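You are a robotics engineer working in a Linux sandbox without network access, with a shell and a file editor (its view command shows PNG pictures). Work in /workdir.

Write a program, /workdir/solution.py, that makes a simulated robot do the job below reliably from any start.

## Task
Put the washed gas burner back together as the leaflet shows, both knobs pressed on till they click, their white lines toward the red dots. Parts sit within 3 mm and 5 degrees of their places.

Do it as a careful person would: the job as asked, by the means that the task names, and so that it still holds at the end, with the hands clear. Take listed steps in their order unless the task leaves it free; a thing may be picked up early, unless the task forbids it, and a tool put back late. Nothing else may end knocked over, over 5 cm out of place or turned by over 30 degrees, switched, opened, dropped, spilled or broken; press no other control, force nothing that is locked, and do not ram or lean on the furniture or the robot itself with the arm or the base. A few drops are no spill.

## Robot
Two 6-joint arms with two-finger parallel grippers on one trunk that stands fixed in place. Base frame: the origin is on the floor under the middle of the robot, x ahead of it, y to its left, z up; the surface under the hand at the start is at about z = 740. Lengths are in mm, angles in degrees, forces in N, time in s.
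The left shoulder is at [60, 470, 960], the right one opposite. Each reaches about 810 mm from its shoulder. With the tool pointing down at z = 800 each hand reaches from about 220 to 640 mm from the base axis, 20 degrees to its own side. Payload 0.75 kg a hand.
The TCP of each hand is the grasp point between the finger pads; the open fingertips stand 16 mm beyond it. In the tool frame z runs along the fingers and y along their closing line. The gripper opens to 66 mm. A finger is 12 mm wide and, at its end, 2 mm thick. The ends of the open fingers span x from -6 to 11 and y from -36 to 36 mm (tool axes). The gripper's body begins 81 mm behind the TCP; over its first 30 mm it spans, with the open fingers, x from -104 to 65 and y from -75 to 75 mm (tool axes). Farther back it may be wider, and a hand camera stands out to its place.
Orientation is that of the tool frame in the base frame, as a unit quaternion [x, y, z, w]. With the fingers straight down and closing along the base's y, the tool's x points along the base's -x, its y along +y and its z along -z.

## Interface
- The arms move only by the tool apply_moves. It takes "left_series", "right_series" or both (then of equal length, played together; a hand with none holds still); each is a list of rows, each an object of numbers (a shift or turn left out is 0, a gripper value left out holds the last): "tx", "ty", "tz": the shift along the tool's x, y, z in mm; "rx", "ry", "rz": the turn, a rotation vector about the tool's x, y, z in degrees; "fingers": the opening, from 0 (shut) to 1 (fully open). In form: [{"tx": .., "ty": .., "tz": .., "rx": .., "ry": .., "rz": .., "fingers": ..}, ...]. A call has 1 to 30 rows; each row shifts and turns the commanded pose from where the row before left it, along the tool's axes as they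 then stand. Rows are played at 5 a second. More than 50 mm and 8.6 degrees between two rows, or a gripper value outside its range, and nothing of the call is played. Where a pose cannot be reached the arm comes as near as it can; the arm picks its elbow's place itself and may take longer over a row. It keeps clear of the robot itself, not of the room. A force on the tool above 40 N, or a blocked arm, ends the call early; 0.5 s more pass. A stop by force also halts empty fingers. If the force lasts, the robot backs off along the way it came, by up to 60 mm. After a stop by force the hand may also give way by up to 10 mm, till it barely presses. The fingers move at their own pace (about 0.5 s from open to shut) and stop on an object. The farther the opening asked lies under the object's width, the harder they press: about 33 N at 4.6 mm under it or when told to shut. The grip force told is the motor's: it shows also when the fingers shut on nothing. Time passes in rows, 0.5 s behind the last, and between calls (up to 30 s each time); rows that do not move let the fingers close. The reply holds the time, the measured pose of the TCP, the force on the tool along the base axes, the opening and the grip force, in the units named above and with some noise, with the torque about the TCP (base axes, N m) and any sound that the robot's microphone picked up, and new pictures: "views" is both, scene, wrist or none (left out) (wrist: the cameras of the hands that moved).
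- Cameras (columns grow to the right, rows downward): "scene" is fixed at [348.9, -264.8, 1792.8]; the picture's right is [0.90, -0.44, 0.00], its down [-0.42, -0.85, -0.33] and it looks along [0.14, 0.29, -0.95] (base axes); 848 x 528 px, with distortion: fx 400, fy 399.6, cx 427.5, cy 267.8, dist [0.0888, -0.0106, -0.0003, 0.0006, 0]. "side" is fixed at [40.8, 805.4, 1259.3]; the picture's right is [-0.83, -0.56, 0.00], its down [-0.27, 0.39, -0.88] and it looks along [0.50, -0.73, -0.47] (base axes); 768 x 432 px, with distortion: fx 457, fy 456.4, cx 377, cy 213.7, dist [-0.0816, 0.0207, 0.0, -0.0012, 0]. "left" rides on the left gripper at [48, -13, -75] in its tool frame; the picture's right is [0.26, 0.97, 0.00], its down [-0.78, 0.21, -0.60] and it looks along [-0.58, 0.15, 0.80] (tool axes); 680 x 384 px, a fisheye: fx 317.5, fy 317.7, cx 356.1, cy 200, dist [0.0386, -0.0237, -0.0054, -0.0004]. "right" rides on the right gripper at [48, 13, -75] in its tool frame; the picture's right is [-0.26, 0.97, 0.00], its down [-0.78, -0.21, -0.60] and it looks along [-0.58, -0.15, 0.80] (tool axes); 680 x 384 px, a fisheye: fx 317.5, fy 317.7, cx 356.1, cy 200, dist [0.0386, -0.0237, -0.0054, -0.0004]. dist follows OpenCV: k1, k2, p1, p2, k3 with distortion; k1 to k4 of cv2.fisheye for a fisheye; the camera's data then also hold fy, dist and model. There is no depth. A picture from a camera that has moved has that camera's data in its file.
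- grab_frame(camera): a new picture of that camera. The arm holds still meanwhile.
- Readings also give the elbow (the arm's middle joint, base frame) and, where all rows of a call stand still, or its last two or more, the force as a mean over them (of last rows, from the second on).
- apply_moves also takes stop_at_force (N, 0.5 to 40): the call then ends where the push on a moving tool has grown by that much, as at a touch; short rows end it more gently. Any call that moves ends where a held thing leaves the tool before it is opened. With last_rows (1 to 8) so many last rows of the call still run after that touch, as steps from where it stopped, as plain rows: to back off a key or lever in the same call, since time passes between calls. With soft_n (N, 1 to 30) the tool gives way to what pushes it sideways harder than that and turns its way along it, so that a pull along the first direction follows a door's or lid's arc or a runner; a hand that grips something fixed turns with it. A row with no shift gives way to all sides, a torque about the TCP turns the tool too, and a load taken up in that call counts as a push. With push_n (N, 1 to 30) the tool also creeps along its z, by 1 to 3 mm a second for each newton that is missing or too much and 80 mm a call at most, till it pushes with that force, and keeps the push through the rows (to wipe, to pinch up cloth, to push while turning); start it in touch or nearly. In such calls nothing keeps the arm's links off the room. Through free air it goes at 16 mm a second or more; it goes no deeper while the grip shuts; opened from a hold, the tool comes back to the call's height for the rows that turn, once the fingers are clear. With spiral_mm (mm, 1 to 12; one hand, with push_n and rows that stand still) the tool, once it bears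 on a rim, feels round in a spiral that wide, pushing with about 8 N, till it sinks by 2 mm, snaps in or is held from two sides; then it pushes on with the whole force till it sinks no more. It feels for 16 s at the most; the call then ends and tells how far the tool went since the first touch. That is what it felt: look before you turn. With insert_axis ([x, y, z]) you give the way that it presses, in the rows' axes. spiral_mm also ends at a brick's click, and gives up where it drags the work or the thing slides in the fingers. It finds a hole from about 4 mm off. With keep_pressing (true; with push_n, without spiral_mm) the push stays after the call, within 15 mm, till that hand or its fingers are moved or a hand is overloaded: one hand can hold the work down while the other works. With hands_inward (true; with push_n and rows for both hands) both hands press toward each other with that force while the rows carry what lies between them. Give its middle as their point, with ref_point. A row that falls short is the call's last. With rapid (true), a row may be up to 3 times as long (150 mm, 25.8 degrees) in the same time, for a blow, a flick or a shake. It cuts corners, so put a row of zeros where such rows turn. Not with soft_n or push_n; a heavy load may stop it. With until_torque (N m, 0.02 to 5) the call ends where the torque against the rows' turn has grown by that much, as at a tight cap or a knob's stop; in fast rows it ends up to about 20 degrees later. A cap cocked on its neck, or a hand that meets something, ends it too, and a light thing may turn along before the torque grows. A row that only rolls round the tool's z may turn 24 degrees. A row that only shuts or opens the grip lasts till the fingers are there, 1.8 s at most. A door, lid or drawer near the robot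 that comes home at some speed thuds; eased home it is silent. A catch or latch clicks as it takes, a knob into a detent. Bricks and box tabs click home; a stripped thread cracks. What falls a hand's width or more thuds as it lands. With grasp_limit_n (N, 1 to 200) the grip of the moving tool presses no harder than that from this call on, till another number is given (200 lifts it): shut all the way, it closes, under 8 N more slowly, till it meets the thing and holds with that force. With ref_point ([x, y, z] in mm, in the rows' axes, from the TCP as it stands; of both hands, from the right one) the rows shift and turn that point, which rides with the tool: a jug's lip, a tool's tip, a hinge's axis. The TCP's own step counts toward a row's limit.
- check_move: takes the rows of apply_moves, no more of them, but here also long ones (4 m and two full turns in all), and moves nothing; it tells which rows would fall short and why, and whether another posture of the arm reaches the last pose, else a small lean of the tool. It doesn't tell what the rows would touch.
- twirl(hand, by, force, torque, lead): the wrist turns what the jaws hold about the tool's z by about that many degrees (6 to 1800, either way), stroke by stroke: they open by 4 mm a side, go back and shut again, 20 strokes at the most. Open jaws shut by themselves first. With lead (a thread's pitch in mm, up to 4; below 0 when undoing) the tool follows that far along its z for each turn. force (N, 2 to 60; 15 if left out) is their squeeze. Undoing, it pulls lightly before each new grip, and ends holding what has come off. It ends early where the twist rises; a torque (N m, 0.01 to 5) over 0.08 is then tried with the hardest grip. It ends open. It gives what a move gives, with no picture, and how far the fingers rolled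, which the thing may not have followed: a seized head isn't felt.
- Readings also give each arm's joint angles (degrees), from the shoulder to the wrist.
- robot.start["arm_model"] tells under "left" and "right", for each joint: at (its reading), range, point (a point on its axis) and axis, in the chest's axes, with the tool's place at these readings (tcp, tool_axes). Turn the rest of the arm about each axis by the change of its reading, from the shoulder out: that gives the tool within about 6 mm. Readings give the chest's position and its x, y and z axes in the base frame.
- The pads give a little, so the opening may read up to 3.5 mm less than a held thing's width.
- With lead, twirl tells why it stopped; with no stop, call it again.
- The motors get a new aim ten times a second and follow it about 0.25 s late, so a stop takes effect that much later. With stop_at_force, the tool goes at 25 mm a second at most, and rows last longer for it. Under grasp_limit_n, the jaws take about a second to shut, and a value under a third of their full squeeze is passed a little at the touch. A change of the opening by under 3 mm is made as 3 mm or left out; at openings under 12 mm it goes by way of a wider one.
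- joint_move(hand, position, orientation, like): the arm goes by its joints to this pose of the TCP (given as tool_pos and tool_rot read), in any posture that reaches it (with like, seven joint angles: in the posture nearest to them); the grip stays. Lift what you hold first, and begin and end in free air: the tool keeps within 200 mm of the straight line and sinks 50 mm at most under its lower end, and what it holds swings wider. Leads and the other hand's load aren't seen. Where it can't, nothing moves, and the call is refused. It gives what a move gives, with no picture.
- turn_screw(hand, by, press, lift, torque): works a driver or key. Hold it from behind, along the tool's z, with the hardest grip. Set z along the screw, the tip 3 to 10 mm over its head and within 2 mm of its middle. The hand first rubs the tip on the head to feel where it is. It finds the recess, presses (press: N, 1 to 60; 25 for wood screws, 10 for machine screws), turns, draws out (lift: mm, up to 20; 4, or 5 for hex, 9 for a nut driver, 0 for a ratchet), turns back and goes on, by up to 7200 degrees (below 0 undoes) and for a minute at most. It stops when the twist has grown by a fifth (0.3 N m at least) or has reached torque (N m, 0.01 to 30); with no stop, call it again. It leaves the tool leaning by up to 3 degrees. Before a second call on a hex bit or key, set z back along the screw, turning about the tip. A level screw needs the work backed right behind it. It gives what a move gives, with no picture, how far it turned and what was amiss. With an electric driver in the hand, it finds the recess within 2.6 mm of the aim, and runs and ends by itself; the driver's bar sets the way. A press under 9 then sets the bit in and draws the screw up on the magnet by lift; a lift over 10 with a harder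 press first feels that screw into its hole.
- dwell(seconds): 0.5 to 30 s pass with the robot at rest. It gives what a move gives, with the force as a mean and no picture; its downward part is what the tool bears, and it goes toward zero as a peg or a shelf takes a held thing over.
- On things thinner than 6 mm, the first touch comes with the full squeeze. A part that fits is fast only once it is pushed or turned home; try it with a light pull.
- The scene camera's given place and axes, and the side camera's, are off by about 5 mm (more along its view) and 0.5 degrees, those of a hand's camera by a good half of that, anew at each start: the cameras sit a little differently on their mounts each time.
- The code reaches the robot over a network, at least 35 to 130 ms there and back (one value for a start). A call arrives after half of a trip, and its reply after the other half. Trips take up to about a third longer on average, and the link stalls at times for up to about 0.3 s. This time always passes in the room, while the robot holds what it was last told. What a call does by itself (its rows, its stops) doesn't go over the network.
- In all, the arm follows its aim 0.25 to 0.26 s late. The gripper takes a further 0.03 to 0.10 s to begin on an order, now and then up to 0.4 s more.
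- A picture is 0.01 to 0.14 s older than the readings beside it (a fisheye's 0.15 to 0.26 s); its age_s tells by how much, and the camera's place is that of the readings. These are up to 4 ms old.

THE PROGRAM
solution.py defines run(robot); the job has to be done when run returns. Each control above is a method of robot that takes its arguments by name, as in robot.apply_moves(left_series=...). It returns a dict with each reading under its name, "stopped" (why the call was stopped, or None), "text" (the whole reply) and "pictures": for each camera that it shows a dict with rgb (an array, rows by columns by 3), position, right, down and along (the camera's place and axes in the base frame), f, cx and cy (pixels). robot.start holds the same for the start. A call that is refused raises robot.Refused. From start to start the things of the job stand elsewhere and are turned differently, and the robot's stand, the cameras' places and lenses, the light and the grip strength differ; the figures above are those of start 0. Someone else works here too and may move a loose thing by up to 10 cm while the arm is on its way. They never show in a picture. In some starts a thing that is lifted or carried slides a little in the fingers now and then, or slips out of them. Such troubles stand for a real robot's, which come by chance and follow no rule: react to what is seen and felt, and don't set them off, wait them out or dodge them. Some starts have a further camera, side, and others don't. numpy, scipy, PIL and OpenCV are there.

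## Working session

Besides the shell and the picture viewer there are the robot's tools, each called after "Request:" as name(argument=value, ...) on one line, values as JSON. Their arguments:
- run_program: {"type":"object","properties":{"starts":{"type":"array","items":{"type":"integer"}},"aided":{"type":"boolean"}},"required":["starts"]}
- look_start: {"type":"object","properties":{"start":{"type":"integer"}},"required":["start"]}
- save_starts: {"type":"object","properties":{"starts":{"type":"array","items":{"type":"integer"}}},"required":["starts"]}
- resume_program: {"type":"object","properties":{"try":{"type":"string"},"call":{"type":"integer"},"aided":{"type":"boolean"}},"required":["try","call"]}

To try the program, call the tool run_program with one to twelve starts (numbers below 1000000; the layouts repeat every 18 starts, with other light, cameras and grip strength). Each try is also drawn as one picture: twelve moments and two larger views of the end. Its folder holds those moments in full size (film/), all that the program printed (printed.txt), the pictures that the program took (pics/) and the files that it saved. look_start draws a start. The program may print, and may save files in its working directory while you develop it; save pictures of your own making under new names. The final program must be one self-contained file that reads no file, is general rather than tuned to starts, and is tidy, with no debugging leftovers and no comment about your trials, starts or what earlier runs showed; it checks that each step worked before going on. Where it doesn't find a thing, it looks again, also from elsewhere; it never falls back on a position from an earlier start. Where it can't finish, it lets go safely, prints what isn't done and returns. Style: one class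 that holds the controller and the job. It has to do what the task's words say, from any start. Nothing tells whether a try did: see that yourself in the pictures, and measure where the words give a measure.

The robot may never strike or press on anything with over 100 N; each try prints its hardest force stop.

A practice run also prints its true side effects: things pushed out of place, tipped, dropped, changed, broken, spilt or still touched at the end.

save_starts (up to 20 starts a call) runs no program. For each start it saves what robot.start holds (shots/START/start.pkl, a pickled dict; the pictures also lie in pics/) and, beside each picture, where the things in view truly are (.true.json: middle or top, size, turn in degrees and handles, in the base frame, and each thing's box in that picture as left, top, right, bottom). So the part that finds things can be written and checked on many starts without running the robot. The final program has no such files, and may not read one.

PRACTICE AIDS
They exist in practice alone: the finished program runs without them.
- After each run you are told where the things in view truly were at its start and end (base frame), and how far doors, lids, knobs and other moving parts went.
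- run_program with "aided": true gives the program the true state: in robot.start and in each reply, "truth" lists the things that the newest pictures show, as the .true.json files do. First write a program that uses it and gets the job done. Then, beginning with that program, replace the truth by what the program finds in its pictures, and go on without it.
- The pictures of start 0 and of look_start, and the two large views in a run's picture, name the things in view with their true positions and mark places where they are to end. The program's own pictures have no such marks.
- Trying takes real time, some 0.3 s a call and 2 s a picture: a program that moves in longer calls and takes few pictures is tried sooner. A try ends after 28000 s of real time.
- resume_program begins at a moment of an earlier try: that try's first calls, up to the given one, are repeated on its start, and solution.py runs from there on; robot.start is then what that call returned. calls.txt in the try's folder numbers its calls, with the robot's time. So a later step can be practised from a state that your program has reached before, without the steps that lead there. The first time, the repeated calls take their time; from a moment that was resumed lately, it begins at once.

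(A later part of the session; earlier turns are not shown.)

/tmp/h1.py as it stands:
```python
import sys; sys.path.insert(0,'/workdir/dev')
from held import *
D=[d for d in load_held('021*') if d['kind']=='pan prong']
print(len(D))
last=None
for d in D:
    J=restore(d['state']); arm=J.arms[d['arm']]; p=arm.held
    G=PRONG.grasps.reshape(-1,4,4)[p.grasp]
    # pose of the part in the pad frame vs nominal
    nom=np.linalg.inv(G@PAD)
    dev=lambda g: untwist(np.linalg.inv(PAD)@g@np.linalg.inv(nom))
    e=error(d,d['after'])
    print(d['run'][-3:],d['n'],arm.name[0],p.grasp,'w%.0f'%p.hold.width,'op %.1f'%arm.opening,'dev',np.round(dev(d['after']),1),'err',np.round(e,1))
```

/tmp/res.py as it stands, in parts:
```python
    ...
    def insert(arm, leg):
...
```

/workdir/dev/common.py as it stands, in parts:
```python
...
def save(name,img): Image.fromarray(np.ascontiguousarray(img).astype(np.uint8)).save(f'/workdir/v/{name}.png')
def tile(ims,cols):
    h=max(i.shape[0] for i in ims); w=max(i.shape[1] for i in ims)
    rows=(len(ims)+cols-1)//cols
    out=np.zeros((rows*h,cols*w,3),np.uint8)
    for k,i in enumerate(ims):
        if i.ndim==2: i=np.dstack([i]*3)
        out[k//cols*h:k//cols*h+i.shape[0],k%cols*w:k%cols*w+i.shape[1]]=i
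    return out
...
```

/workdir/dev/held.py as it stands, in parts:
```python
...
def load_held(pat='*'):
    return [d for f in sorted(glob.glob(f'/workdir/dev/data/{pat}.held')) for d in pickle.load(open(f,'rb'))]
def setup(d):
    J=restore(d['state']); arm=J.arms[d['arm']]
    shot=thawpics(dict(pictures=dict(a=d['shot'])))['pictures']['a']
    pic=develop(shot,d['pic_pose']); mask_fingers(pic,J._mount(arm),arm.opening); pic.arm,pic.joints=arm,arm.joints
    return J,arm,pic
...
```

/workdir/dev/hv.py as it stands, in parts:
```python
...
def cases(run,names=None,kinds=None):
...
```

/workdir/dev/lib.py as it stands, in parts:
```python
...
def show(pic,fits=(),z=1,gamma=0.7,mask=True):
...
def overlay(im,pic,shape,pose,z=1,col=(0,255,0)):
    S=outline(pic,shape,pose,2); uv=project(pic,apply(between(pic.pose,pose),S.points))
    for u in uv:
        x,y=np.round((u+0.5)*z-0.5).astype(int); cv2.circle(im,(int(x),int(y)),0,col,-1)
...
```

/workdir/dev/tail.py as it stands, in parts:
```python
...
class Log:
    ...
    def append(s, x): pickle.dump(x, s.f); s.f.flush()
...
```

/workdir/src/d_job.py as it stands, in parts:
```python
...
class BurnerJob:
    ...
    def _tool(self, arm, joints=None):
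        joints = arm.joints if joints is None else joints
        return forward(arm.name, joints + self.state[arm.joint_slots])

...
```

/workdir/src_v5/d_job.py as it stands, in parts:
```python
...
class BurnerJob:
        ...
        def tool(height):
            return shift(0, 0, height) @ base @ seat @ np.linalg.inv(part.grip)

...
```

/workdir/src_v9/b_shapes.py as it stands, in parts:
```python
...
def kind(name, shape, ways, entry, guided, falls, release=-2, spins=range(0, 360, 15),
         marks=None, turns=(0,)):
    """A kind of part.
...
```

```bash
cd /workdir/dev; sed -n 150,280p /tmp/h1.out | awk '{print}' | grep -v "^185 \(8[4-9]\|9\)[0-9]* r 8 " | cut -c1-120; cat lib.py | head -60
```

```text
185 832 r 8 w9 op 8.4 dev [ 1.4 -0.3  0.7  3.   3.5  3.9] err [-3.  -2.2 -1.  -1.4 -5.8]
185 1008 r 8 w9 op 8.4 dev [ 5.5 -0.2  4.1  3.   8.2  3.6] err [-3.9 -3.  -1.3 -0.6 -5.1]
185 1020 r 8 w9 op 8.4 dev [ 5.5 -0.2  4.1  3.   8.4  3.6] err [-3.4 -1.9 -1.4 -0.8 -5.3]
185 1034 r 8 w9 op 8.4 dev [ 5.6 -0.2  4.   3.1  9.1  3.6] err [-7.1 -1.9 -0.2  0.2  0. ]
185 1058 l 147 w9 op 8.5 dev [-2.2  0.4 -2.   0.2  1.5  0.3] err [-2.3 -0.5  2.7 -0.3  0. ]
185 1060 l 147 w9 op 8.4 dev [-17.    2.8  -8.    0.3   3.9   0.5] err [-13.6  -6.   10.    1.7   3.1]
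185 1090 r 168 w20 op 19.6 dev [ 0.7  0.4 -0.   0.6  1.2  0.6] err [-5.3 -9.3  2.1 -2.  -1.1]
185 1093 r 168 w20 op 19.3 dev [-1.6  1.5  9.3  1.7  2.2  0.7] err [-5.7 -2.5  4.  -1.7 -0.9]
185 1102 r 168 w20 op 19.3 dev [-1.8  1.9  9.8  1.5  2.   0.7] err [-5.5 -2.8  2.9 -3.5 -1.4]
185 1111 r 168 w20 op 19.3 dev [-1.9  2.   9.8  1.6  2.   0.7] err [-5.6 -2.7  3.3 -3.5 -1.8]
185 1122 r 168 w20 op 19.3 dev [-2.   2.   9.7  1.8  1.7  0.7] err [-6.3 -3.1  3.6 -3.5 -1. ]
185 1133 r 168 w20 op 19.3 dev [-2.   2.2  9.8  2.   1.8  0.7] err [-6.3 -2.3  3.1 -3.1 -1.1]
185 1142 r 168 w20 op 19.3 dev [-1.8  2.3  9.7  2.2  2.   0.8] err [-6.2 -2.8  3.2 -3.2 -1.1]
185 1150 r 168 w20 op 19.3 dev [-1.9  2.1  9.8  2.   1.9  0.8] err [-5.7 -2.2  3.3 -3.4 -1.3]
185 1166 r 168 w20 op 19.3 dev [-2.   2.3  9.9  2.   1.7  0.8] err [-6.  -2.8  2.7 -3.6 -1.4]
185 1187 r 18 w9 op 8.4 dev [-0.6  0.4  0.8 -0.5  1.7  0.6] err [-6.  -1.6 -0.   1.5  0. ]
185 1189 r 18 w9 op 8.4 dev [-0.5  0.5  0.8 -0.6  1.7  0.5] err [-5.4  0.6 -0.1  1.2 -1. ]
185 1213 l 127 w9 op 8.5 dev [ 0.2  0.2 -2.9 -0.1 -4.2  0.8] err [-3.9  2.6  4.  -2.8  0.9]
185 1215 l 127 w9 op 8.5 dev [ 0.2  0.  -3.2 -0.2 -4.1  1.1] err [-3.1  1.5 -2.8 -3.4  0. ]
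185 1237 r 147 w9 op 8.4 dev [ 1.3  0.7  0.2 -0.2  0.5 -0.5] err [-7.6  1.1  2.8 -0.7  0. ]
185 1239 r 147 w9 op 8.4 dev [ 1.3  0.7  0.2 -0.2  0.5 -0.6] err [-6.7  1.5  0.8 -0.7  1.9]
185 1264 l 169 w20 op 19.3 dev [-0.3  0.4 -2.4 -0.1  1.   0.3] err [-5.9 -0.5  3.3  0.2 -0.8]
185 1267 l 169 w20 op 19.3 dev [-0.5  0.3 -2.9 -0.1  1.9  0.3] err [-3.7 -1.2 -0.7  1.4 -1.2]
185 1282 l 169 w20 op 19.3 dev [-0.5  0.2 -3.3 -0.   2.5  0.3] err [-4.1 -1.1 -0.1 -0.8 -1.2]
185 1307 r 232 w20 op 19.6 dev [ 1.8  0.  -1.3  0.1 -1.3 -0.4] err [-4.1 -1.9 -0.7 -0.5 -1.3]
185 1310 r 232 w20 op 19.5 dev [ 1.9  0.1 -1.4  0.3 -1.2 -0.5] err [-5.   3.3 -0.4 -0.3 -0.4]
185 1356 r 232 w20 op 19.5 dev [ 1.4 -0.  -1.5 -0.   1.6 -1.1] err [-5.9  3.7  0.3 -0.3 -1.1]
185 1384 l 45 w9 op 8.4 dev [ 1.1 -1.   2.1 -0.2 -2.1  0.3] err [-6.3  5.2  4.7 -1.2 -2.5]
185 1387 l 45 w9 op 8.4 dev [ 0.8 -0.8  1.6  0.5  0.7  0. ] err [-7.1  1.2  4.3  0.2 -0.2]
185 1394 l 45 w9 op 8.4 dev [ 0.9 -0.9  1.7  0.2  0.5 -0. ] err [-7.2  2.   3.8  0.2  0.1]
185 1401 l 45 w9 op 8.4 dev [ 1.  -0.9  2.  -0.1  0.1 -0.2] err [-7.8  1.7  3.8 -0.5  0.3]
185 1413 l 45 w9 op 8.4 dev [ 1.  -0.9  2.  -0.1  0.1 -0.2] err [-7.   0.3  4.  -1.4 -0.2]
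187 396 r 155 w20 op 19.8 dev [ 3.7  0.2  1.6  1.1  4.  -0.6] err [ 0.7  3.6 11.1  0.6 -2.9]
187 439 r 155 w20 op 19.5 dev [-0.  -0.3  0.3 -0.   0.5 -0.2] err [ 1.7  1.8 -0.8  0.3 -1.6]
187 441 r 155 w20 op 19.5 dev [-0.6 -0.5  0.4 -0.4  3.4  0.6] err [ 1.3  3.2  0.6  3.2 -1.8]
187 456 r 155 w20 op 19.5 dev [-0.9 -0.6  0.8 -0.2  4.6  0.4] err [ 1.8  3.8  0.7  0.2 -0.2]
187 512 r 7 w9 op 8.4 dev [ 0.4  0.   0.6  0.2 -0.8 -0.7] err [ 0.7  2.3 -0.5 -1.6  0.2]
187 561 r 47 w9 op 8.4 dev [ 0.2  0.1  0.3  0.3 -1.  -0.4] err [ 0.4  2.5  0.2 -0.7  0.8]
187 563 r 47 w9 op 8.4 dev [ 0.4  0.2  0.4  0.2 -1.8 -0.2] err [-0.7  1.3  1.   0.   0.2]
187 578 r 47 w9 op 8.4 dev [ 0.7 -0.   0.4  0.4 -1.8 -0.4] err [-1.1  1.5  1.3 -1.6  0.2]
187 608 r 126 w9 op 8.7 dev [-0.9 -0.1 -1.1  0.1 -0.2  0.1] err [ 0.2  2.5  0.3 -1.   0. ]
187 611 r 126 w9 op 8.7 dev [-1.1 -0.1 -1.2  0.3 -0.7  0.2] err [ 0.  -0.8 -1.  -1.3 -2. ]
187 634 l 59 w9 op 8.4 dev [-0.5  0.  -1.5 -0.4  1.2 -0.3] err [-0.6  0.9  2.7  0.1  0.7]
187 637 l 59 w9 op 8.4 dev [-0.6  0.  -1.9 -0.5  2.  -0.5] err [ 0.4  1.9  0.1  0.4 -0.2]
187 660 r 145 w9 op 8.4 dev [ 3.7  0.2  0.3 -0.3 -2.1  0.1] err [ 0.7 -0.8  0.3 -0.3  0.6]
187 663 r 145 w9 op 8.4 dev [ 3.8  0.3  0.3 -0.5 -2.  -0.1] err [0.9 1.5 1.5 0.  0. ]
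187 698 l 3 w9 op 8.4 dev [ 2.4 -0.2  1.4 -0.  -0.9 -0.4] err [-0.5  5.1  3.4 -0.   0. ]
187 701 l 3 w9 op 8.4 dev [ 2.3 -0.2  1.6 -0.1 -0.9 -0.3] err [-1.4  3.3  1.7  0.1  0.7]
187 715 l 3 w9 op 8.4 dev [ 2.3 -0.2  1.7 -0.  -1.  -0.5] err [-0.7  2.9  2.  -0.9  0.5]
187 741 r 344 w20 op 19.8 dev [ 0.3  0.1 -0.1 -0.3 -0.   0. ] err [-0.7  2.5  1.   1.   0.4]
187 766 r 242 w20 op 19.5 dev [-0.5 -0.3  2.   0.7 -1.9 -0.7] err [ 0.8  2.6  0.1 -0.6  0.8]
187 769 r 242 w20 op 19.5 dev [-0.6 -0.4  2.3  0.9 -1.6 -0.8] err [ 0.1  1.1 -0.6  0.1  2.2]
187 797 l 46 w9 op 8.4 dev [ 0.5 -0.2  0.2 -0.6 -0.5  0.3] err [-2.5  3.3  3.5 -1.8  0. ]
187 800 l 46 w9 op 8.4 dev [ 0.6 -0.2  0.2 -0.7 -0.9  0.2] err [-0.6  1.1  3.  -2.7 -0. ]
187 815 l 46 w9 op 8.4 dev [ 0.7 -0.2  0.2 -0.7 -1.   0.2] err [-0.2  2.1  2.1 -1.1 -0.1]
189 482 r 2 w9 op 8.5 dev [ 0.4  0.1 -0.3  0.1  0.2  0.5] err [-0.7  1.4  0.1 -0.2 -0.8]
189 484 r 2 w9 op 8.5 dev [0.  0.1 1.1 0.4 2.7 0.2] err [-1.7  0.2  1.3  0.4  0.4]
189 496 r 2 w9 op 8.5 dev [0.  0.1 1.1 0.4 2.7 0.2] err [-0.4  0.1  2.2 -0.2  0. ]
189 538 r 4 w9 op 8.5 dev [ 0.4 -0.  -0.8 -0.3  0.7 -0.1] err [-0.6  1.3  0.5 -0.5  0.2]
189 585 r 4 w9 op 8.5 dev [ 0.1  0.   0.2 -0.3  0.4  0.1] err [ 0.1  0.3  0.5  0.2 -0.5]
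189 631 r 4 w9 op 8.5 dev [ 1.1  0.2 -0.1 -0.6  0.5  0. ] err [-0.4  0.3  2.   0.  -0.1]
189 633 r 4 w9 op 8.5 dev [ 1.3  0.2 -0.1 -0.5  0.4  0.1] err [-0.8  0.7  1.5 -0.9  0. ]
189 647 r 4 w9 op 8.5 dev [ 1.3  0.2 -0.  -0.4  0.8  0. ] err [-1.   0.9  1.3  0.2  0.3]
189 670 r 232 w20 op 19.5 dev [ 1.1 -0.1 -0.3  0.1  0.1 -0.2] err [ 1.8  0.9  0.6  0.2 -0.3]
189 673 r 232 w20 op 19.5 dev [ 0.7 -0.1 -0.2  0.4  2.2 -0.3] err [-0.7  1.5  1.7  0.6  1.1]
189 698 l 169 w20 op 19.5 dev [ 1.   0.2  0.4  0.6  0.1 -0.4] err [-0.   0.7  3.2 -0.8  0.7]
189 700 l 169 w20 op 19.5 dev [ 1.1  0.2  0.3  0.9  0.3 -0.2] err [ 1.4 -0.4  1.  -0.4  0.5]
189 715 l 169 w20 op 19.5 dev [ 1.5  0.2 -0.   1.   0.6  0. ] err [ 1.   0.1  1.3 -1.3  0.5]
189 739 r 344 w20 op 19.5 dev [ 0.7 -0.1  0.7  0.1  0.3 -0.1] err [-1.4  1.5 -1.3  0.4 -0.5]
189 742 r 344 w20 op 19.5 dev [ 0.6 -0.2  1.   0.2  0.1 -0.1] err [ 0.1  1.5 -1.6  0.3  0.3]
189 765 l 147 w9 op 8.5 dev [-1.5  0.3 -0.2 -0.1 -0.1 -0.1] err [ 1.1  0.4  1.3  0.3 -0.6]
189 767 l 147 w9 op 8.5 dev [-1.4  0.3 -0.3  0.  -0.3 -0.1] err [-0.5 -1.7  1.2  0.4  0. ]
189 796 r 153 w20 op 19.5 dev [-0.5  0.4 -0.1 -0.2 -1.   0.1] err [-2.2 -2.2  1.2  0.3  0. ]
189 799 r 153 w20 op 19.5 dev [-0.7  0.6  0.6 -0.1 -1.   0.5] err [-0.4  0.6  0.9 -0.7  1.6]
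189 811 r 153 w20 op 19.5 dev [-0.1  0.8  0.7  0.1 -0.4  0.1] err [ 0.3  1.1  1.6 -1.5  1.4]
192 413 r 154 w20 op 19.6 dev [-0.8 -0.3  0.5 -1.1  1.7 -0.5] err [ 5.5 -0.2  1.3 -0.2 -1.3]
192 453 r 154 w20 op 19.4 dev [-0.1 -0.2 -0.1 -0.2  0.3 -0.1] err [ 4.8 -0.   0.4 -0.5 -1.2]
192 455 r 154 w20 op 19.4 dev [-0.2 -0.2 -0.2 -0.5  1.  -0.2] err [ 4.3  0.2  0.8  1.  -1.2]
192 472 r 154 w20 op 19.4 dev [-0.2 -0.2 -0.3 -0.6  1.9 -0.1] err [ 4.   0.3 -0.1 -0.5 -0.9]
192 512 r 7 w9 op 8.4 dev [-1.   0.   0.2  0.   0.1 -0.3] err [ 3.1 -0.3 -0.4 -1.3 -0.3]
192 558 r 7 w9 op 8.4 dev [ 0.7  0.1  0.7  0.3 -0.2  0.1] err [ 2.4 -1.   0.6 -1.7 -0.1]
192 592 r 232 w20 op 19.6 dev [-2.5  0.1 -1.7  0.1  0.5 -0.3] err [ 2.8 -1.3  2.2  0.8  0.6]
192 594 r 232 w20 op 19.4 dev [-2.7  0.7 -1.3 -0.1 -6.1 -1.4] err [ 0.3 -3.5  6.2 -5.4  2.5]
192 629 l 4 w9 op 8.4 dev [ 0.8  0.1 -0.4 -0.4 -0.7 -0.3] err [ 2.2  0.5 -1.4 -0.6 -0.1]
192 632 l 4 w9 op 8.4 dev [ 1.1  0.1 -0.6 -0.7 -1.2 -0.6] err [ 1.8 -1.1  1.7  0.2  0.8]
192 644 l 4 w9 op 8.4 dev [ 1.4  0.  -0.9 -0.9 -1.5 -0.5] err [ 2.4 -1.5  1.7 -0.6  0.6]
197 393 r 168 w20 op 19.4 dev [ 0.2 -0.1 -1.5  0.4  0.1 -0.4] err [ 2.8  3.6  0.8 -0.9 -0.3]
197 434 r 168 w20 op 19.4 dev [ 0.8 -0.1 -1.1  0.4  1.  -0.2] err [ 3.   5.6  1.3 -0.2 -0.6]
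197 475 r 168 w20 op 19.4 dev [-0.6 -0.1 -0.4  0.4 -0.  -0.2] err [ 2.   4.8  1.8 -1.3 -0.2]
197 522 r 44 w9 op 8.4 dev [ 0.4 -0.  -0.5  0.4  1.1  0.2] err [ 6.1  5.4  1.  -0.2  0.6]
197 550 r 50 w9 op 8.4 dev [-0.7  0.  -0.6  0.1  0.6 -0.2] err [ 5.2  6.6  1.  -0.1  0. ]
197 553 r 50 w9 op 8.4 dev [ 0.1  0.1  0.2 -0.   0.7 -0.3] err [ 2.9 -0.3 -1.3  0.2  0. ]
197 575 l 147 w9 op 8.4 dev [-2.7  0.4 -0.1  0.2 -0.4  0. ] err [ 2.1 -0.9  3.3  0.1  0. ]
197 577 l 147 w9 op 8.4 dev [-2.8  0.5 -0.1  0.3 -0.2  0.1] err [ 0.6 -1.9  1.   0.1  0.4]
197 606 r 168 w20 op 19.4 dev [-0.7  0.3  0.2  0.2 -0.6  0. ] err [ 0.7 -5.2  0.1 -1.3 -1.4]
197 609 r 168 w20 op 19.4 dev [-0.5  0.   0.5  0.4 -0.6 -0.2] err [ 2.5  2.8  4.  -0.6 -0.2]
197 622 r 168 w20 op 19.4 dev [-0.2  0.1  1.2 -0.1 -0.8  0. ] err [ 2.8  3.2  2.5 -1.4  0.1]
197 645 r 133 w9 op 8.6 dev [-1.5  0.2 -0.6  0.2 -3.1 -0.3] err [5.4 3.1 3.  3.9 0. ]
197 648 r 133 w9 op 8.6 dev [-1.7  0.4 -0.6  0.3 -3.1 -0.2] err [ 0.8 -3.4 -1.5  2.4  3.6]
197 669 l 149 w9 op 8.4 dev [ 0.3 -0.  -0.2 -0.4  1.4 -0.1] err [1.7 0.9 1.5 0.6 1.4]
197 672 l 149 w9 op 8.4 dev [ 0.5 -0.1 -0.1 -0.3  1.7 -0.3] err [ 2.   0.2 -0.5 -0.6  0. ]
197 707 r 6 w9 op 8.4 dev [ 6.7  0.3  0.   0.2 -2.9 -0.2] err [ 5.3 -2.8 -2.9 -2.8  0. ]
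197 710 r 6 w9 op 8.4 dev [ 7.1  0.3 -0.1  0.1 -3.  -0.3] err [ 1.  -0.4  2.3 -2.8  0.6]
197 724 r 6 w9 op 8.4 dev [ 7.   0.4 -0.2  0.1 -3.  -0.2] err [ 1.2  0.   3.1 -3.5  0.8]
197 745 r 236 w20 op 19.6 dev [ 0.3 -0.1 -1.2  0.2 -0.4 -0.3] err [ 4.8  2.1 -0.1 -0.3  0.6]
197 748 r 236 w20 op 19.4 dev [ 0.2 -0.  -1.1  0.4 -0.7 -0.3] err [ 2.7  1.1  0.  -0.4 -0.7]
197 772 l 169 w20 op 19.4 dev [1.  0.2 0.8 0.1 0.8 0.1] err [ 1.   1.2  1.8 -0.8 -1.2]
197 774 l 169 w20 op 19.4 dev [1.1 0.2 0.8 0.1 0.8 0.2] err [ 2.3  1.1  2.   0.7 -1.6]
197 789 l 169 w20 op 19.4 dev [1.2 0.2 0.6 0.2 1.2 0.3] err [ 2.8  2.2  1.9 -0.9 -0.9]
197 815 r 232 w20 op 19.6 dev [-1.8 -0.  -1.2 -0.1  1.2 -0.6] err [ 5.5  4.6 -0.7  0.  -0.2]
197 818 r 232 w20 op 19.6 dev [-1.9  0.1 -1.3 -0.1  0.5 -0.9] err [ 1.5  1.9 -0.8 -0.   1.4]
197 852 l 6 w9 op 8.4 dev [-0.4  0.1 -0.4 -0.5 -0.1  0.4] err [0.2 4.1 2.7 0.3 1.2]
197 855 l 6 w9 op 8.4 dev [ 0.4 -0.   2.  -0.7 -3.3  0.2] err [2.  0.8 2.9 2.  0.5]
197 870 l 6 w9 op 8.4 dev [ 0.6  0.2  2.1 -0.6 -3.3  0.3] err [ 1.5  0.7  2.  -2.2  0.5]
import sys,pickle,glob,time,json,os
import numpy as np,cv2
from PIL import Image
np.set_printoptions(precision=2,suppress=True,linewidth=190)
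say=lambda *a: None
exec(''.join(open(f).read() for f in sorted(glob.glob('/workdir/'+os.environ.get('SRC','src')+'/[a-d]_*.py'))))
from common import load,truth,save,tile,runlog,pics
def reading(L,i):
    while 'left_tool_pos' not in L[i][2]: i-=1
    return L[i][2]
def toolpose(r,h):
    T=shift(r[h+'_tool_pos']); T[:3,:3]=Rotation.from_quat(r[h+'_tool_rot']).as_matrix(); return T
def show(pic,fits=(),z=1,gamma=0.7,mask=True):
    im=(255*np.clip(pic.rgb/255.,0,1)**gamma).astype(np.uint8)
    if mask: im[cv2.Canny(pic.free*255,50,100)>0]=(0,128,255)
    im=cv2.resize(im,None,fx=z,fy=z,interpolation=cv2.INTER_CUBIC)
    for f in fits:
        if f.count:
            for u,g in zip(f.uv,f.good):
                x,y=np.round((u+0.5)*z-0.5).astype(int); cv2.circle(im,(int(x),int(y)),0 if z<3 else 1,(0,255,0) if g else (255,0,255),-1)
    return im
def overlay(im,pic,shape,pose,z=1,col=(0,255,0)):
    S=outline(pic,shape,pose,2); uv=project(pic,apply(between(pic.pose,pose),S.points))
    for u in uv:
        x,y=np.round((u+0.5)*z-0.5).astype(int); cv2.circle(im,(int(x),int(y)),0,col,-1)
NAMES={'drip bowl':BOWL,'mixer tube':TUBE,'burner head':HEAD,'flame ring':RING,'burner crown':CROWN,'burner cap':CAP,'pan prong':PRONG,'gas knob':KNOB}
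def true_things(TH):
    out=[];B=None
    for t in TH:
        n=t['name']
        if n=='boiling ring': B=shift(*t['centre'][:2],PLATE)@turn('z',t['yaw']+90)@shift(19,0,0)
        elif n in NAMES:
            k=NAMES[n]; T=shift(*t['centre'][:2],t['foot_top_z'][0])@turn('z',t['yaw']+(90 if k is KNOB else 0))
            if k is PRONG: T=shift(*t['centre'][:2],744)@turn('z',t['yaw'])@shift(23,0,0)
            out.append((k,T))
    return B,out
```

```bash
cd /workdir/dev; cat > /tmp/h2.py <<'E'
import sys; sys.path.insert(0,'/workdir/dev')
from held import *
want=[tuple(map(int,a.split(':'))) for a in sys.argv[1:]]
ims=[]
for r,n in want:
    d=[d for d in load_held(f'021*{r}') if d['n']==n][0]
    J,arm,pic=setup(d); p=arm.held; tool=J._tool(arm)
    im=show(pic,[],2); overlay(im,pic,p.kind.shape,tool@p.grip,2,(255,255,0)); overlay(im,pic,p.kind.shape,tool@d['after'],2,(0,255,0))
    im=im[0:700,380:1080].copy(); cv2.putText(im,f'{r}:{n}',(4,14),0,0.5,(255,255,255),1); ims.append(im)
save('f',tile(ims,3))
E
python /tmp/h2.py 185:606 185:690 185:1060 184:955 192:594 187:441
```

```text
(no output)
```

View /workdir/v/f.png

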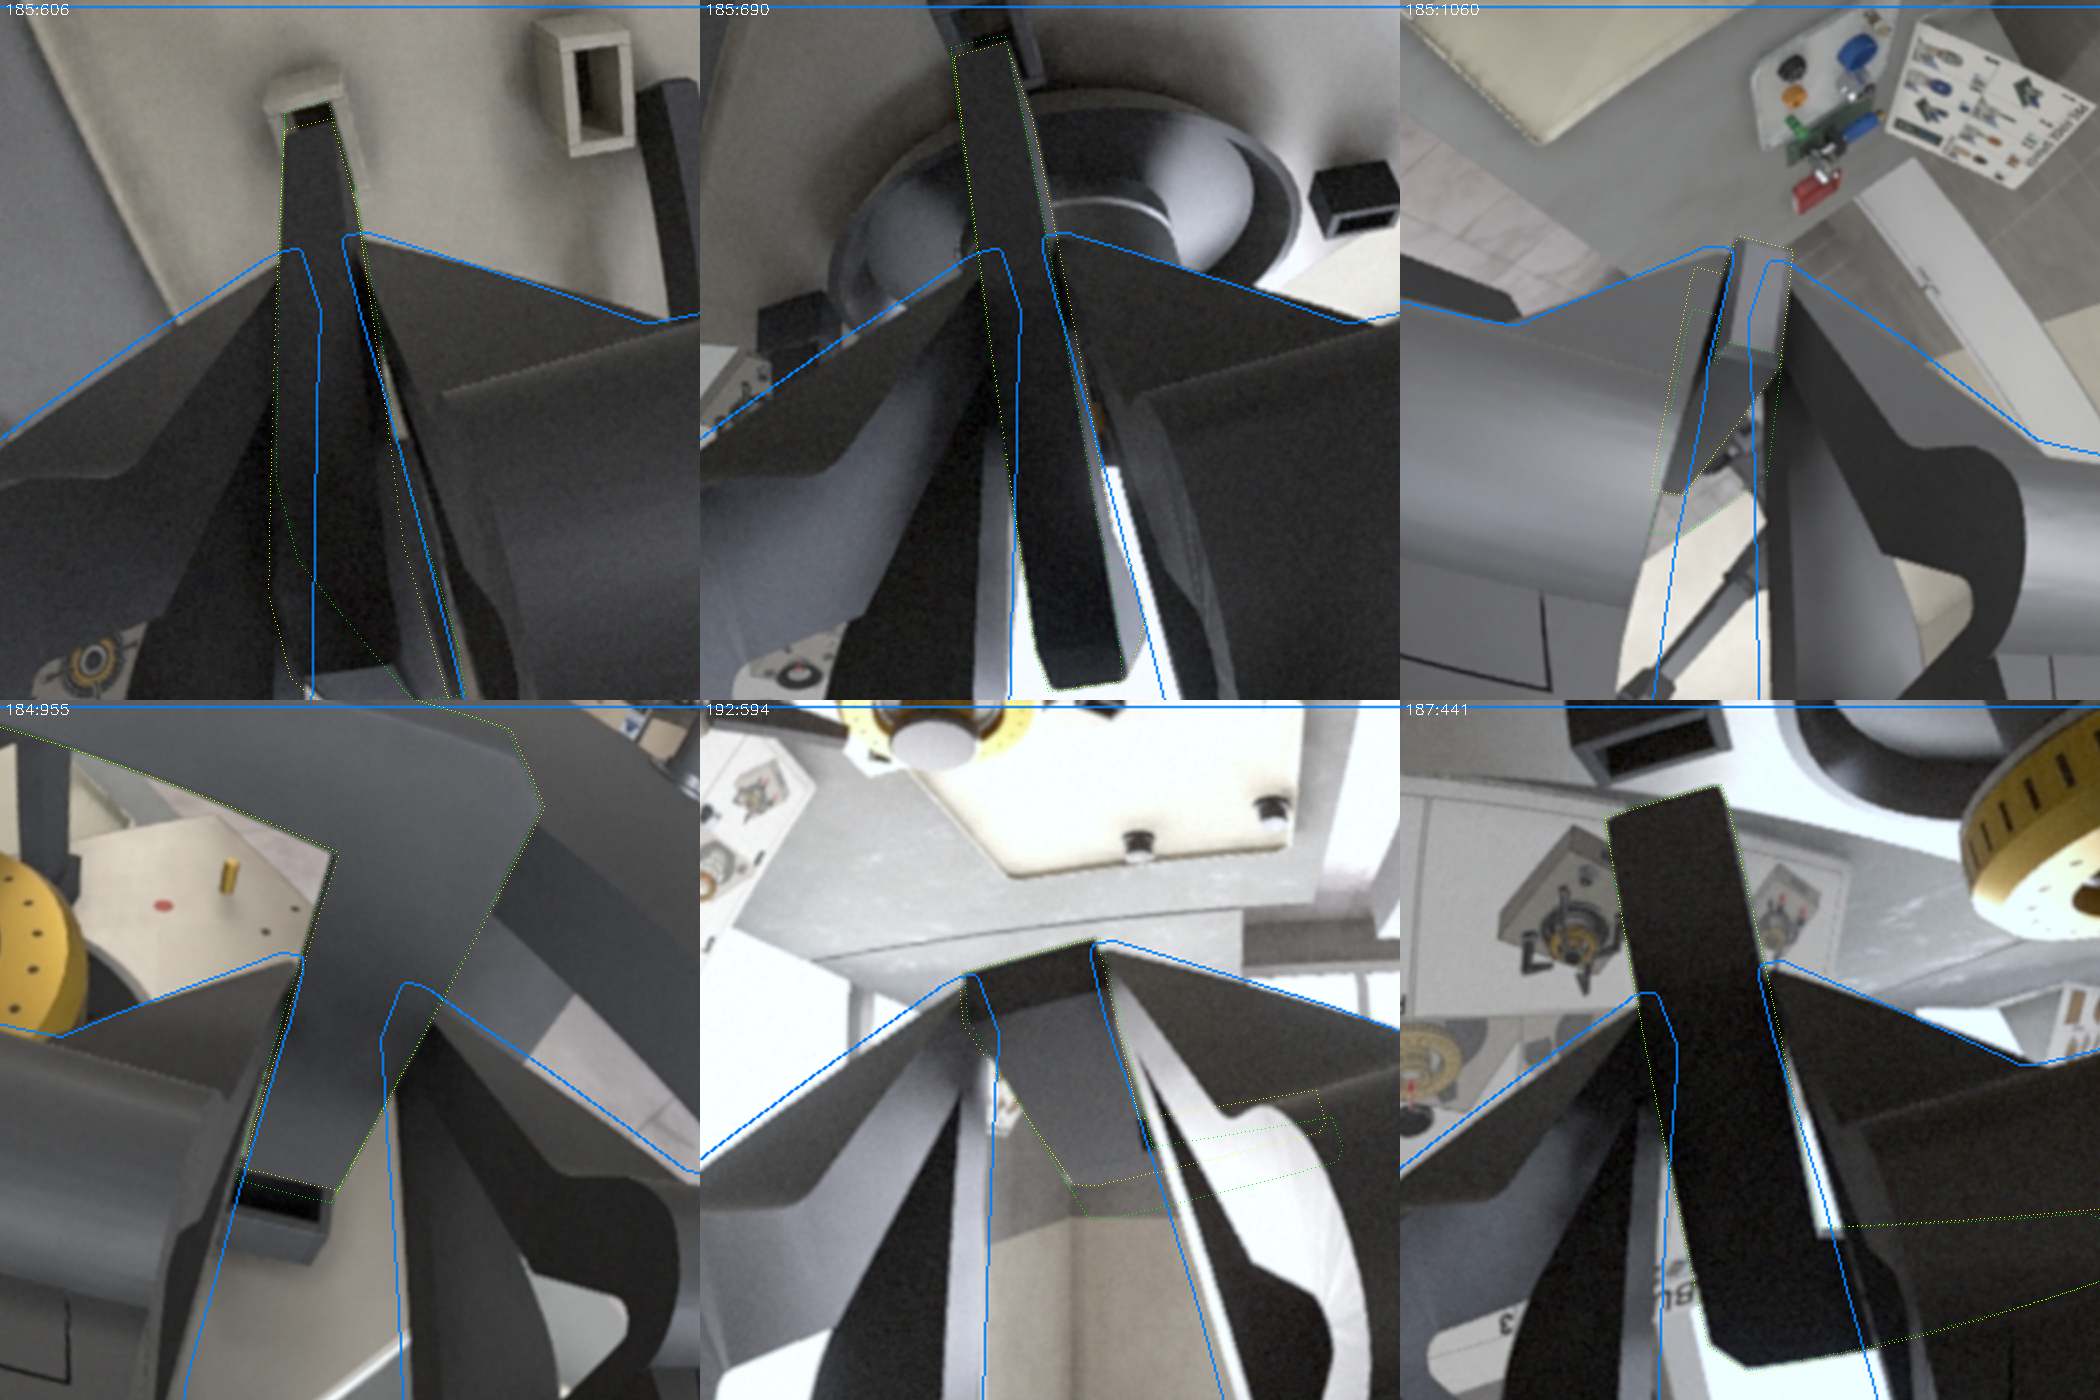

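```bash
cd /workdir/dev; ps aux | grep collect | head -5; cat collect.log | tail -4; ls ../runs | tail -32; ls -d ../src*; cat t_plan.py t_fall.py | head -120
```

```text
agent    10577  0.0  0.0   3528  2396 ?        S    02:37   0:00 xargs -P2 -n1 python collect.py
agent    10984  0.0  0.0   4320  2700 ?        S    02:59   0:00 grep collect
021_start192 9 ended DeadEnd('no grasp takes the pan prong to its place') 668
021_start192 47
021_start197 62
021_start195 0 ended DeadEnd('the mixer tube is nowhere to be seen') 350
018_start2
018_start3
018_start4
018_start5
019_start0
019_start12
019_start13
019_start2
019_start3
019_start5
019_start7
019_start9
020_start1
020_start10
020_start11
020_start13
020_start14
020_start15
020_start16
020_start4
020_start6
020_start8
021_start180
021_start182
021_start183
021_start184
021_start185
021_start187
021_start189
021_start192
021_start195
021_start197
../src
../src_v5
../src_v6
../src_v7
../src_v8
../src_v9
from lib import *
import sys
class R: pass
def world(i):
    r=R(); r.start=load(i); J=BurnerJob(r); B,TH=true_things(truth(i)); J.state[24:]=*B[:3,3],heading(B)
    s=r.start['pictures']['scene']; J._find_fixtures(develop(s,camera_pose(s)))
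    tr=[t for t in truth(i) if 'tray' in t['name']]
    if len(tr)==2: J.trays=[shift(*t['centre'][:2],740)@turn('z',t['yaw']+90) for t in tr]
    J.parts=[Record(kind=k,pose=T,home=T,seat=None,dropped=False,touched=False,known=True,clicked=False,line_seen=True,inspected=True,spurned=np.zeros((2,k.grasps[...,0,0].size))) for k,T in TH]
    return J
def gname(k,g):
    h=k.holds[g//len(k.spins)]; c=(h.tool@PAD)[:3,3]
    return '%d'%round(float(tilt(h.tool@turn('x',180))))+(('e' if h.width>10 else 'f')+'%d'%round(c[2])+('^' if h.tool[2,0]>0.05 else '') if k is PRONG else '')
def simulate(J,part,seat):
    k=part.kind; txt=''
    for n in range(9):
        try: m=J._plan(part,seat)
        except Setback as e:
            txt+='FAIL'; part.pose=J.base@seat; break
        if n==0: txt+='(%.1f)'%m.cost
        act=m.act.__name__
        if act in('_put','_set_down'):
            m.arm.held=None; part.pose=m.pose
            if act=='_put': break
            txt+='_'
        else:
            arm=m.arm
            if act=="_pick": part.pose=m.pose
            for a in J.arms: a.held=None
            arm.held=part; part.grasp=m.grasp; part.grip=np.linalg.inv(k.grasps.reshape(-1,4,4)[m.grasp])
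            txt+=('>' if act=='_pass' else '')+arm.name[0].upper()+gname(k,m.grasp)
    for a in J.arms: a.held=None
    part.seat=seat
    return txt
if __name__=='__main__':
  tables={}
  for i in map(int,sys.argv[1:]) if len(sys.argv)>1 else range(18):
    J=world(i); J.pass_tables=tables; out=[]; t=time.time()
    for k,seat in STEPS:
        if not [p for p in J.parts if p.kind is k and p.seat is None]: continue
        out.append(k.name.split()[-1][:2]+simulate(J,J._choose(k,seat),seat))
    print(i,'%.0fs'%(time.time()-t),' '.join(out),flush=True)
from t_plan import *
import sys
rng=np.random.default_rng(int(sys.argv[2]) if len(sys.argv)>2 else 0)
K=dict(BOWL=BOWL,TUBE=TUBE,HEAD=HEAD,RING=RING,CROWN=CROWN,CAP=CAP,PRONG=PRONG,KNOB=KNOB)
def gname(k,g):
    h=k.holds[g//len(k.spins)]; c=(h.tool@PAD)[:3,3]
    return '%d/%d/%d'%(round(float(tilt(h.tool@turn('x',180)))),h.width,c[2])
import t_plan; t_plan.gname=gname
tables={}
for name in sys.argv[1].split(','):
  name,n=name.split(':'); k=K[name]
  for rep in range(int(n)):
    i=rng.integers(18); J=world(i); J.pass_tables=tables
    steps=[j for j,(kk,_) in enumerate(STEPS) if kk is k]; step=rng.choice(steps)
    for kk,seat in STEPS[:step]:
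        L=[p for p in J.parts if p.kind is kk and p.seat is None]
        if L:
            p=min(L,key=lambda p:p.pose[0,3]); p.seat=seat; p.pose=J.base@seat
    L=[p for p in J.parts if p.kind is k and p.seat is None]
    if not L: continue
    p=min(L,key=lambda p:p.pose[0,3]); O=cKDTree(J._obstacles(p))
    f=rng.integers(len(k.fallen)) if k is not PRONG else rng.choice(5,p=[.35,.35,.1,.1,.1])
    for _ in range(300):
        T=shift(*middle(k,p.pose)[:2]+rng.normal(0,45,2),0)@turn('z',rng.uniform(0,360))@k.fallen[f][0]
        T=J._grounded(k,T)
        if O.query(apply(T,k.skin.data))[0].min()>3.5 and J._floor(middle(k,T)[None])[0]==744: break
    else: continue
    gap=O.query(apply(T,k.skin.data))[0].min()
    p.pose=T; p.touched=True; t=time.time()
    out=simulate(J,p,STEPS[step][1])
    print(i,name,step,'tilt %.0f'%tilt(T),'at',middle(k,T)[:2].round(),'axis %.0f'%np.degrees(np.arctan2(T[1,2],T[0,2])),'gap %.0f'%gap,out,'%.0fs'%(time.time()-t),flush=True)
```

```bash
cd /workdir/dev; kill 10577 10753; (ls ../runs | grep ^020 | SRC=src_v8 timeout 570 xargs -P2 -n1 python collect.py 2>&1 | tail -30)
```

```text
020_start10 0 ended Done('diverged at 154: apply_moves vs grab_frame') 154
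020_start1 0 ended Done('diverged at 128: grab_frame vs apply_moves') 128
020_start10 59
020_start11 0 ended Done('diverged at 110: apply_moves vs grab_frame') 110
```

```bash
cd /workdir/dev; ps aux | grep collect | head; ls -la data | grep 020; ls /tmp/h1.py /tmp/h2.py; diff -r ../src ../src_v9
```

```text
agent    11014  0.0  0.0   3528  2388 ?        S    02:59   0:00 xargs -P2 -n1 python collect.py
agent    11167  0.0  0.0   4320  2672 ?        S    03:27   0:00 grep collect
-rw-r--r-- 1 agent agent 12064327 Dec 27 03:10 020_start1.pkl
-rw-r--r-- 1 agent agent  8670883 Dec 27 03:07 020_start10.pkl
-rw-r--r-- 1 agent agent  9099036 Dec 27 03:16 020_start13.pkl
-rw-r--r-- 1 agent agent  9512153 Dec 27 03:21 020_start14.pkl
/tmp/h1.py
/tmp/h2.py
diff -r ../src/d_job.py ../src_v9/d_job.py
720c720
<             stances += [stance for fallen in kind.fallen[:2] for stance in fallen[::2]]
---
>             stances += [stance for fallen in kind.fallen for stance in fallen[::2]]
832c832
<         loose = [part for part in loose if middle(kind, part.pose)[2] > PLATE] or loose
---
>         loose = [part for part in loose if self._floor(part.pose[None, :3, 3]) > PLATE - 10] or loose
```

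```bash
cd /workdir/dev; kill 11014 11024 11157; SRC=src_v8 timeout 400 python held.py; ls data/*.held
```

```text
/workdir/dev/data/020_start1.pkl
/workdir/dev/data/020_start10.pkl
/workdir/dev/data/020_start13.pkl
/workdir/dev/data/020_start14.pkl
data/020_start1.held
data/020_start10.held
data/020_start13.held
data/020_start14.held
data/021_start180.held
data/021_start182.held
data/021_start183.held
data/021_start184.held
data/021_start185.held
data/021_start187.held
data/021_start189.held
data/021_start192.held
data/021_start197.held
```

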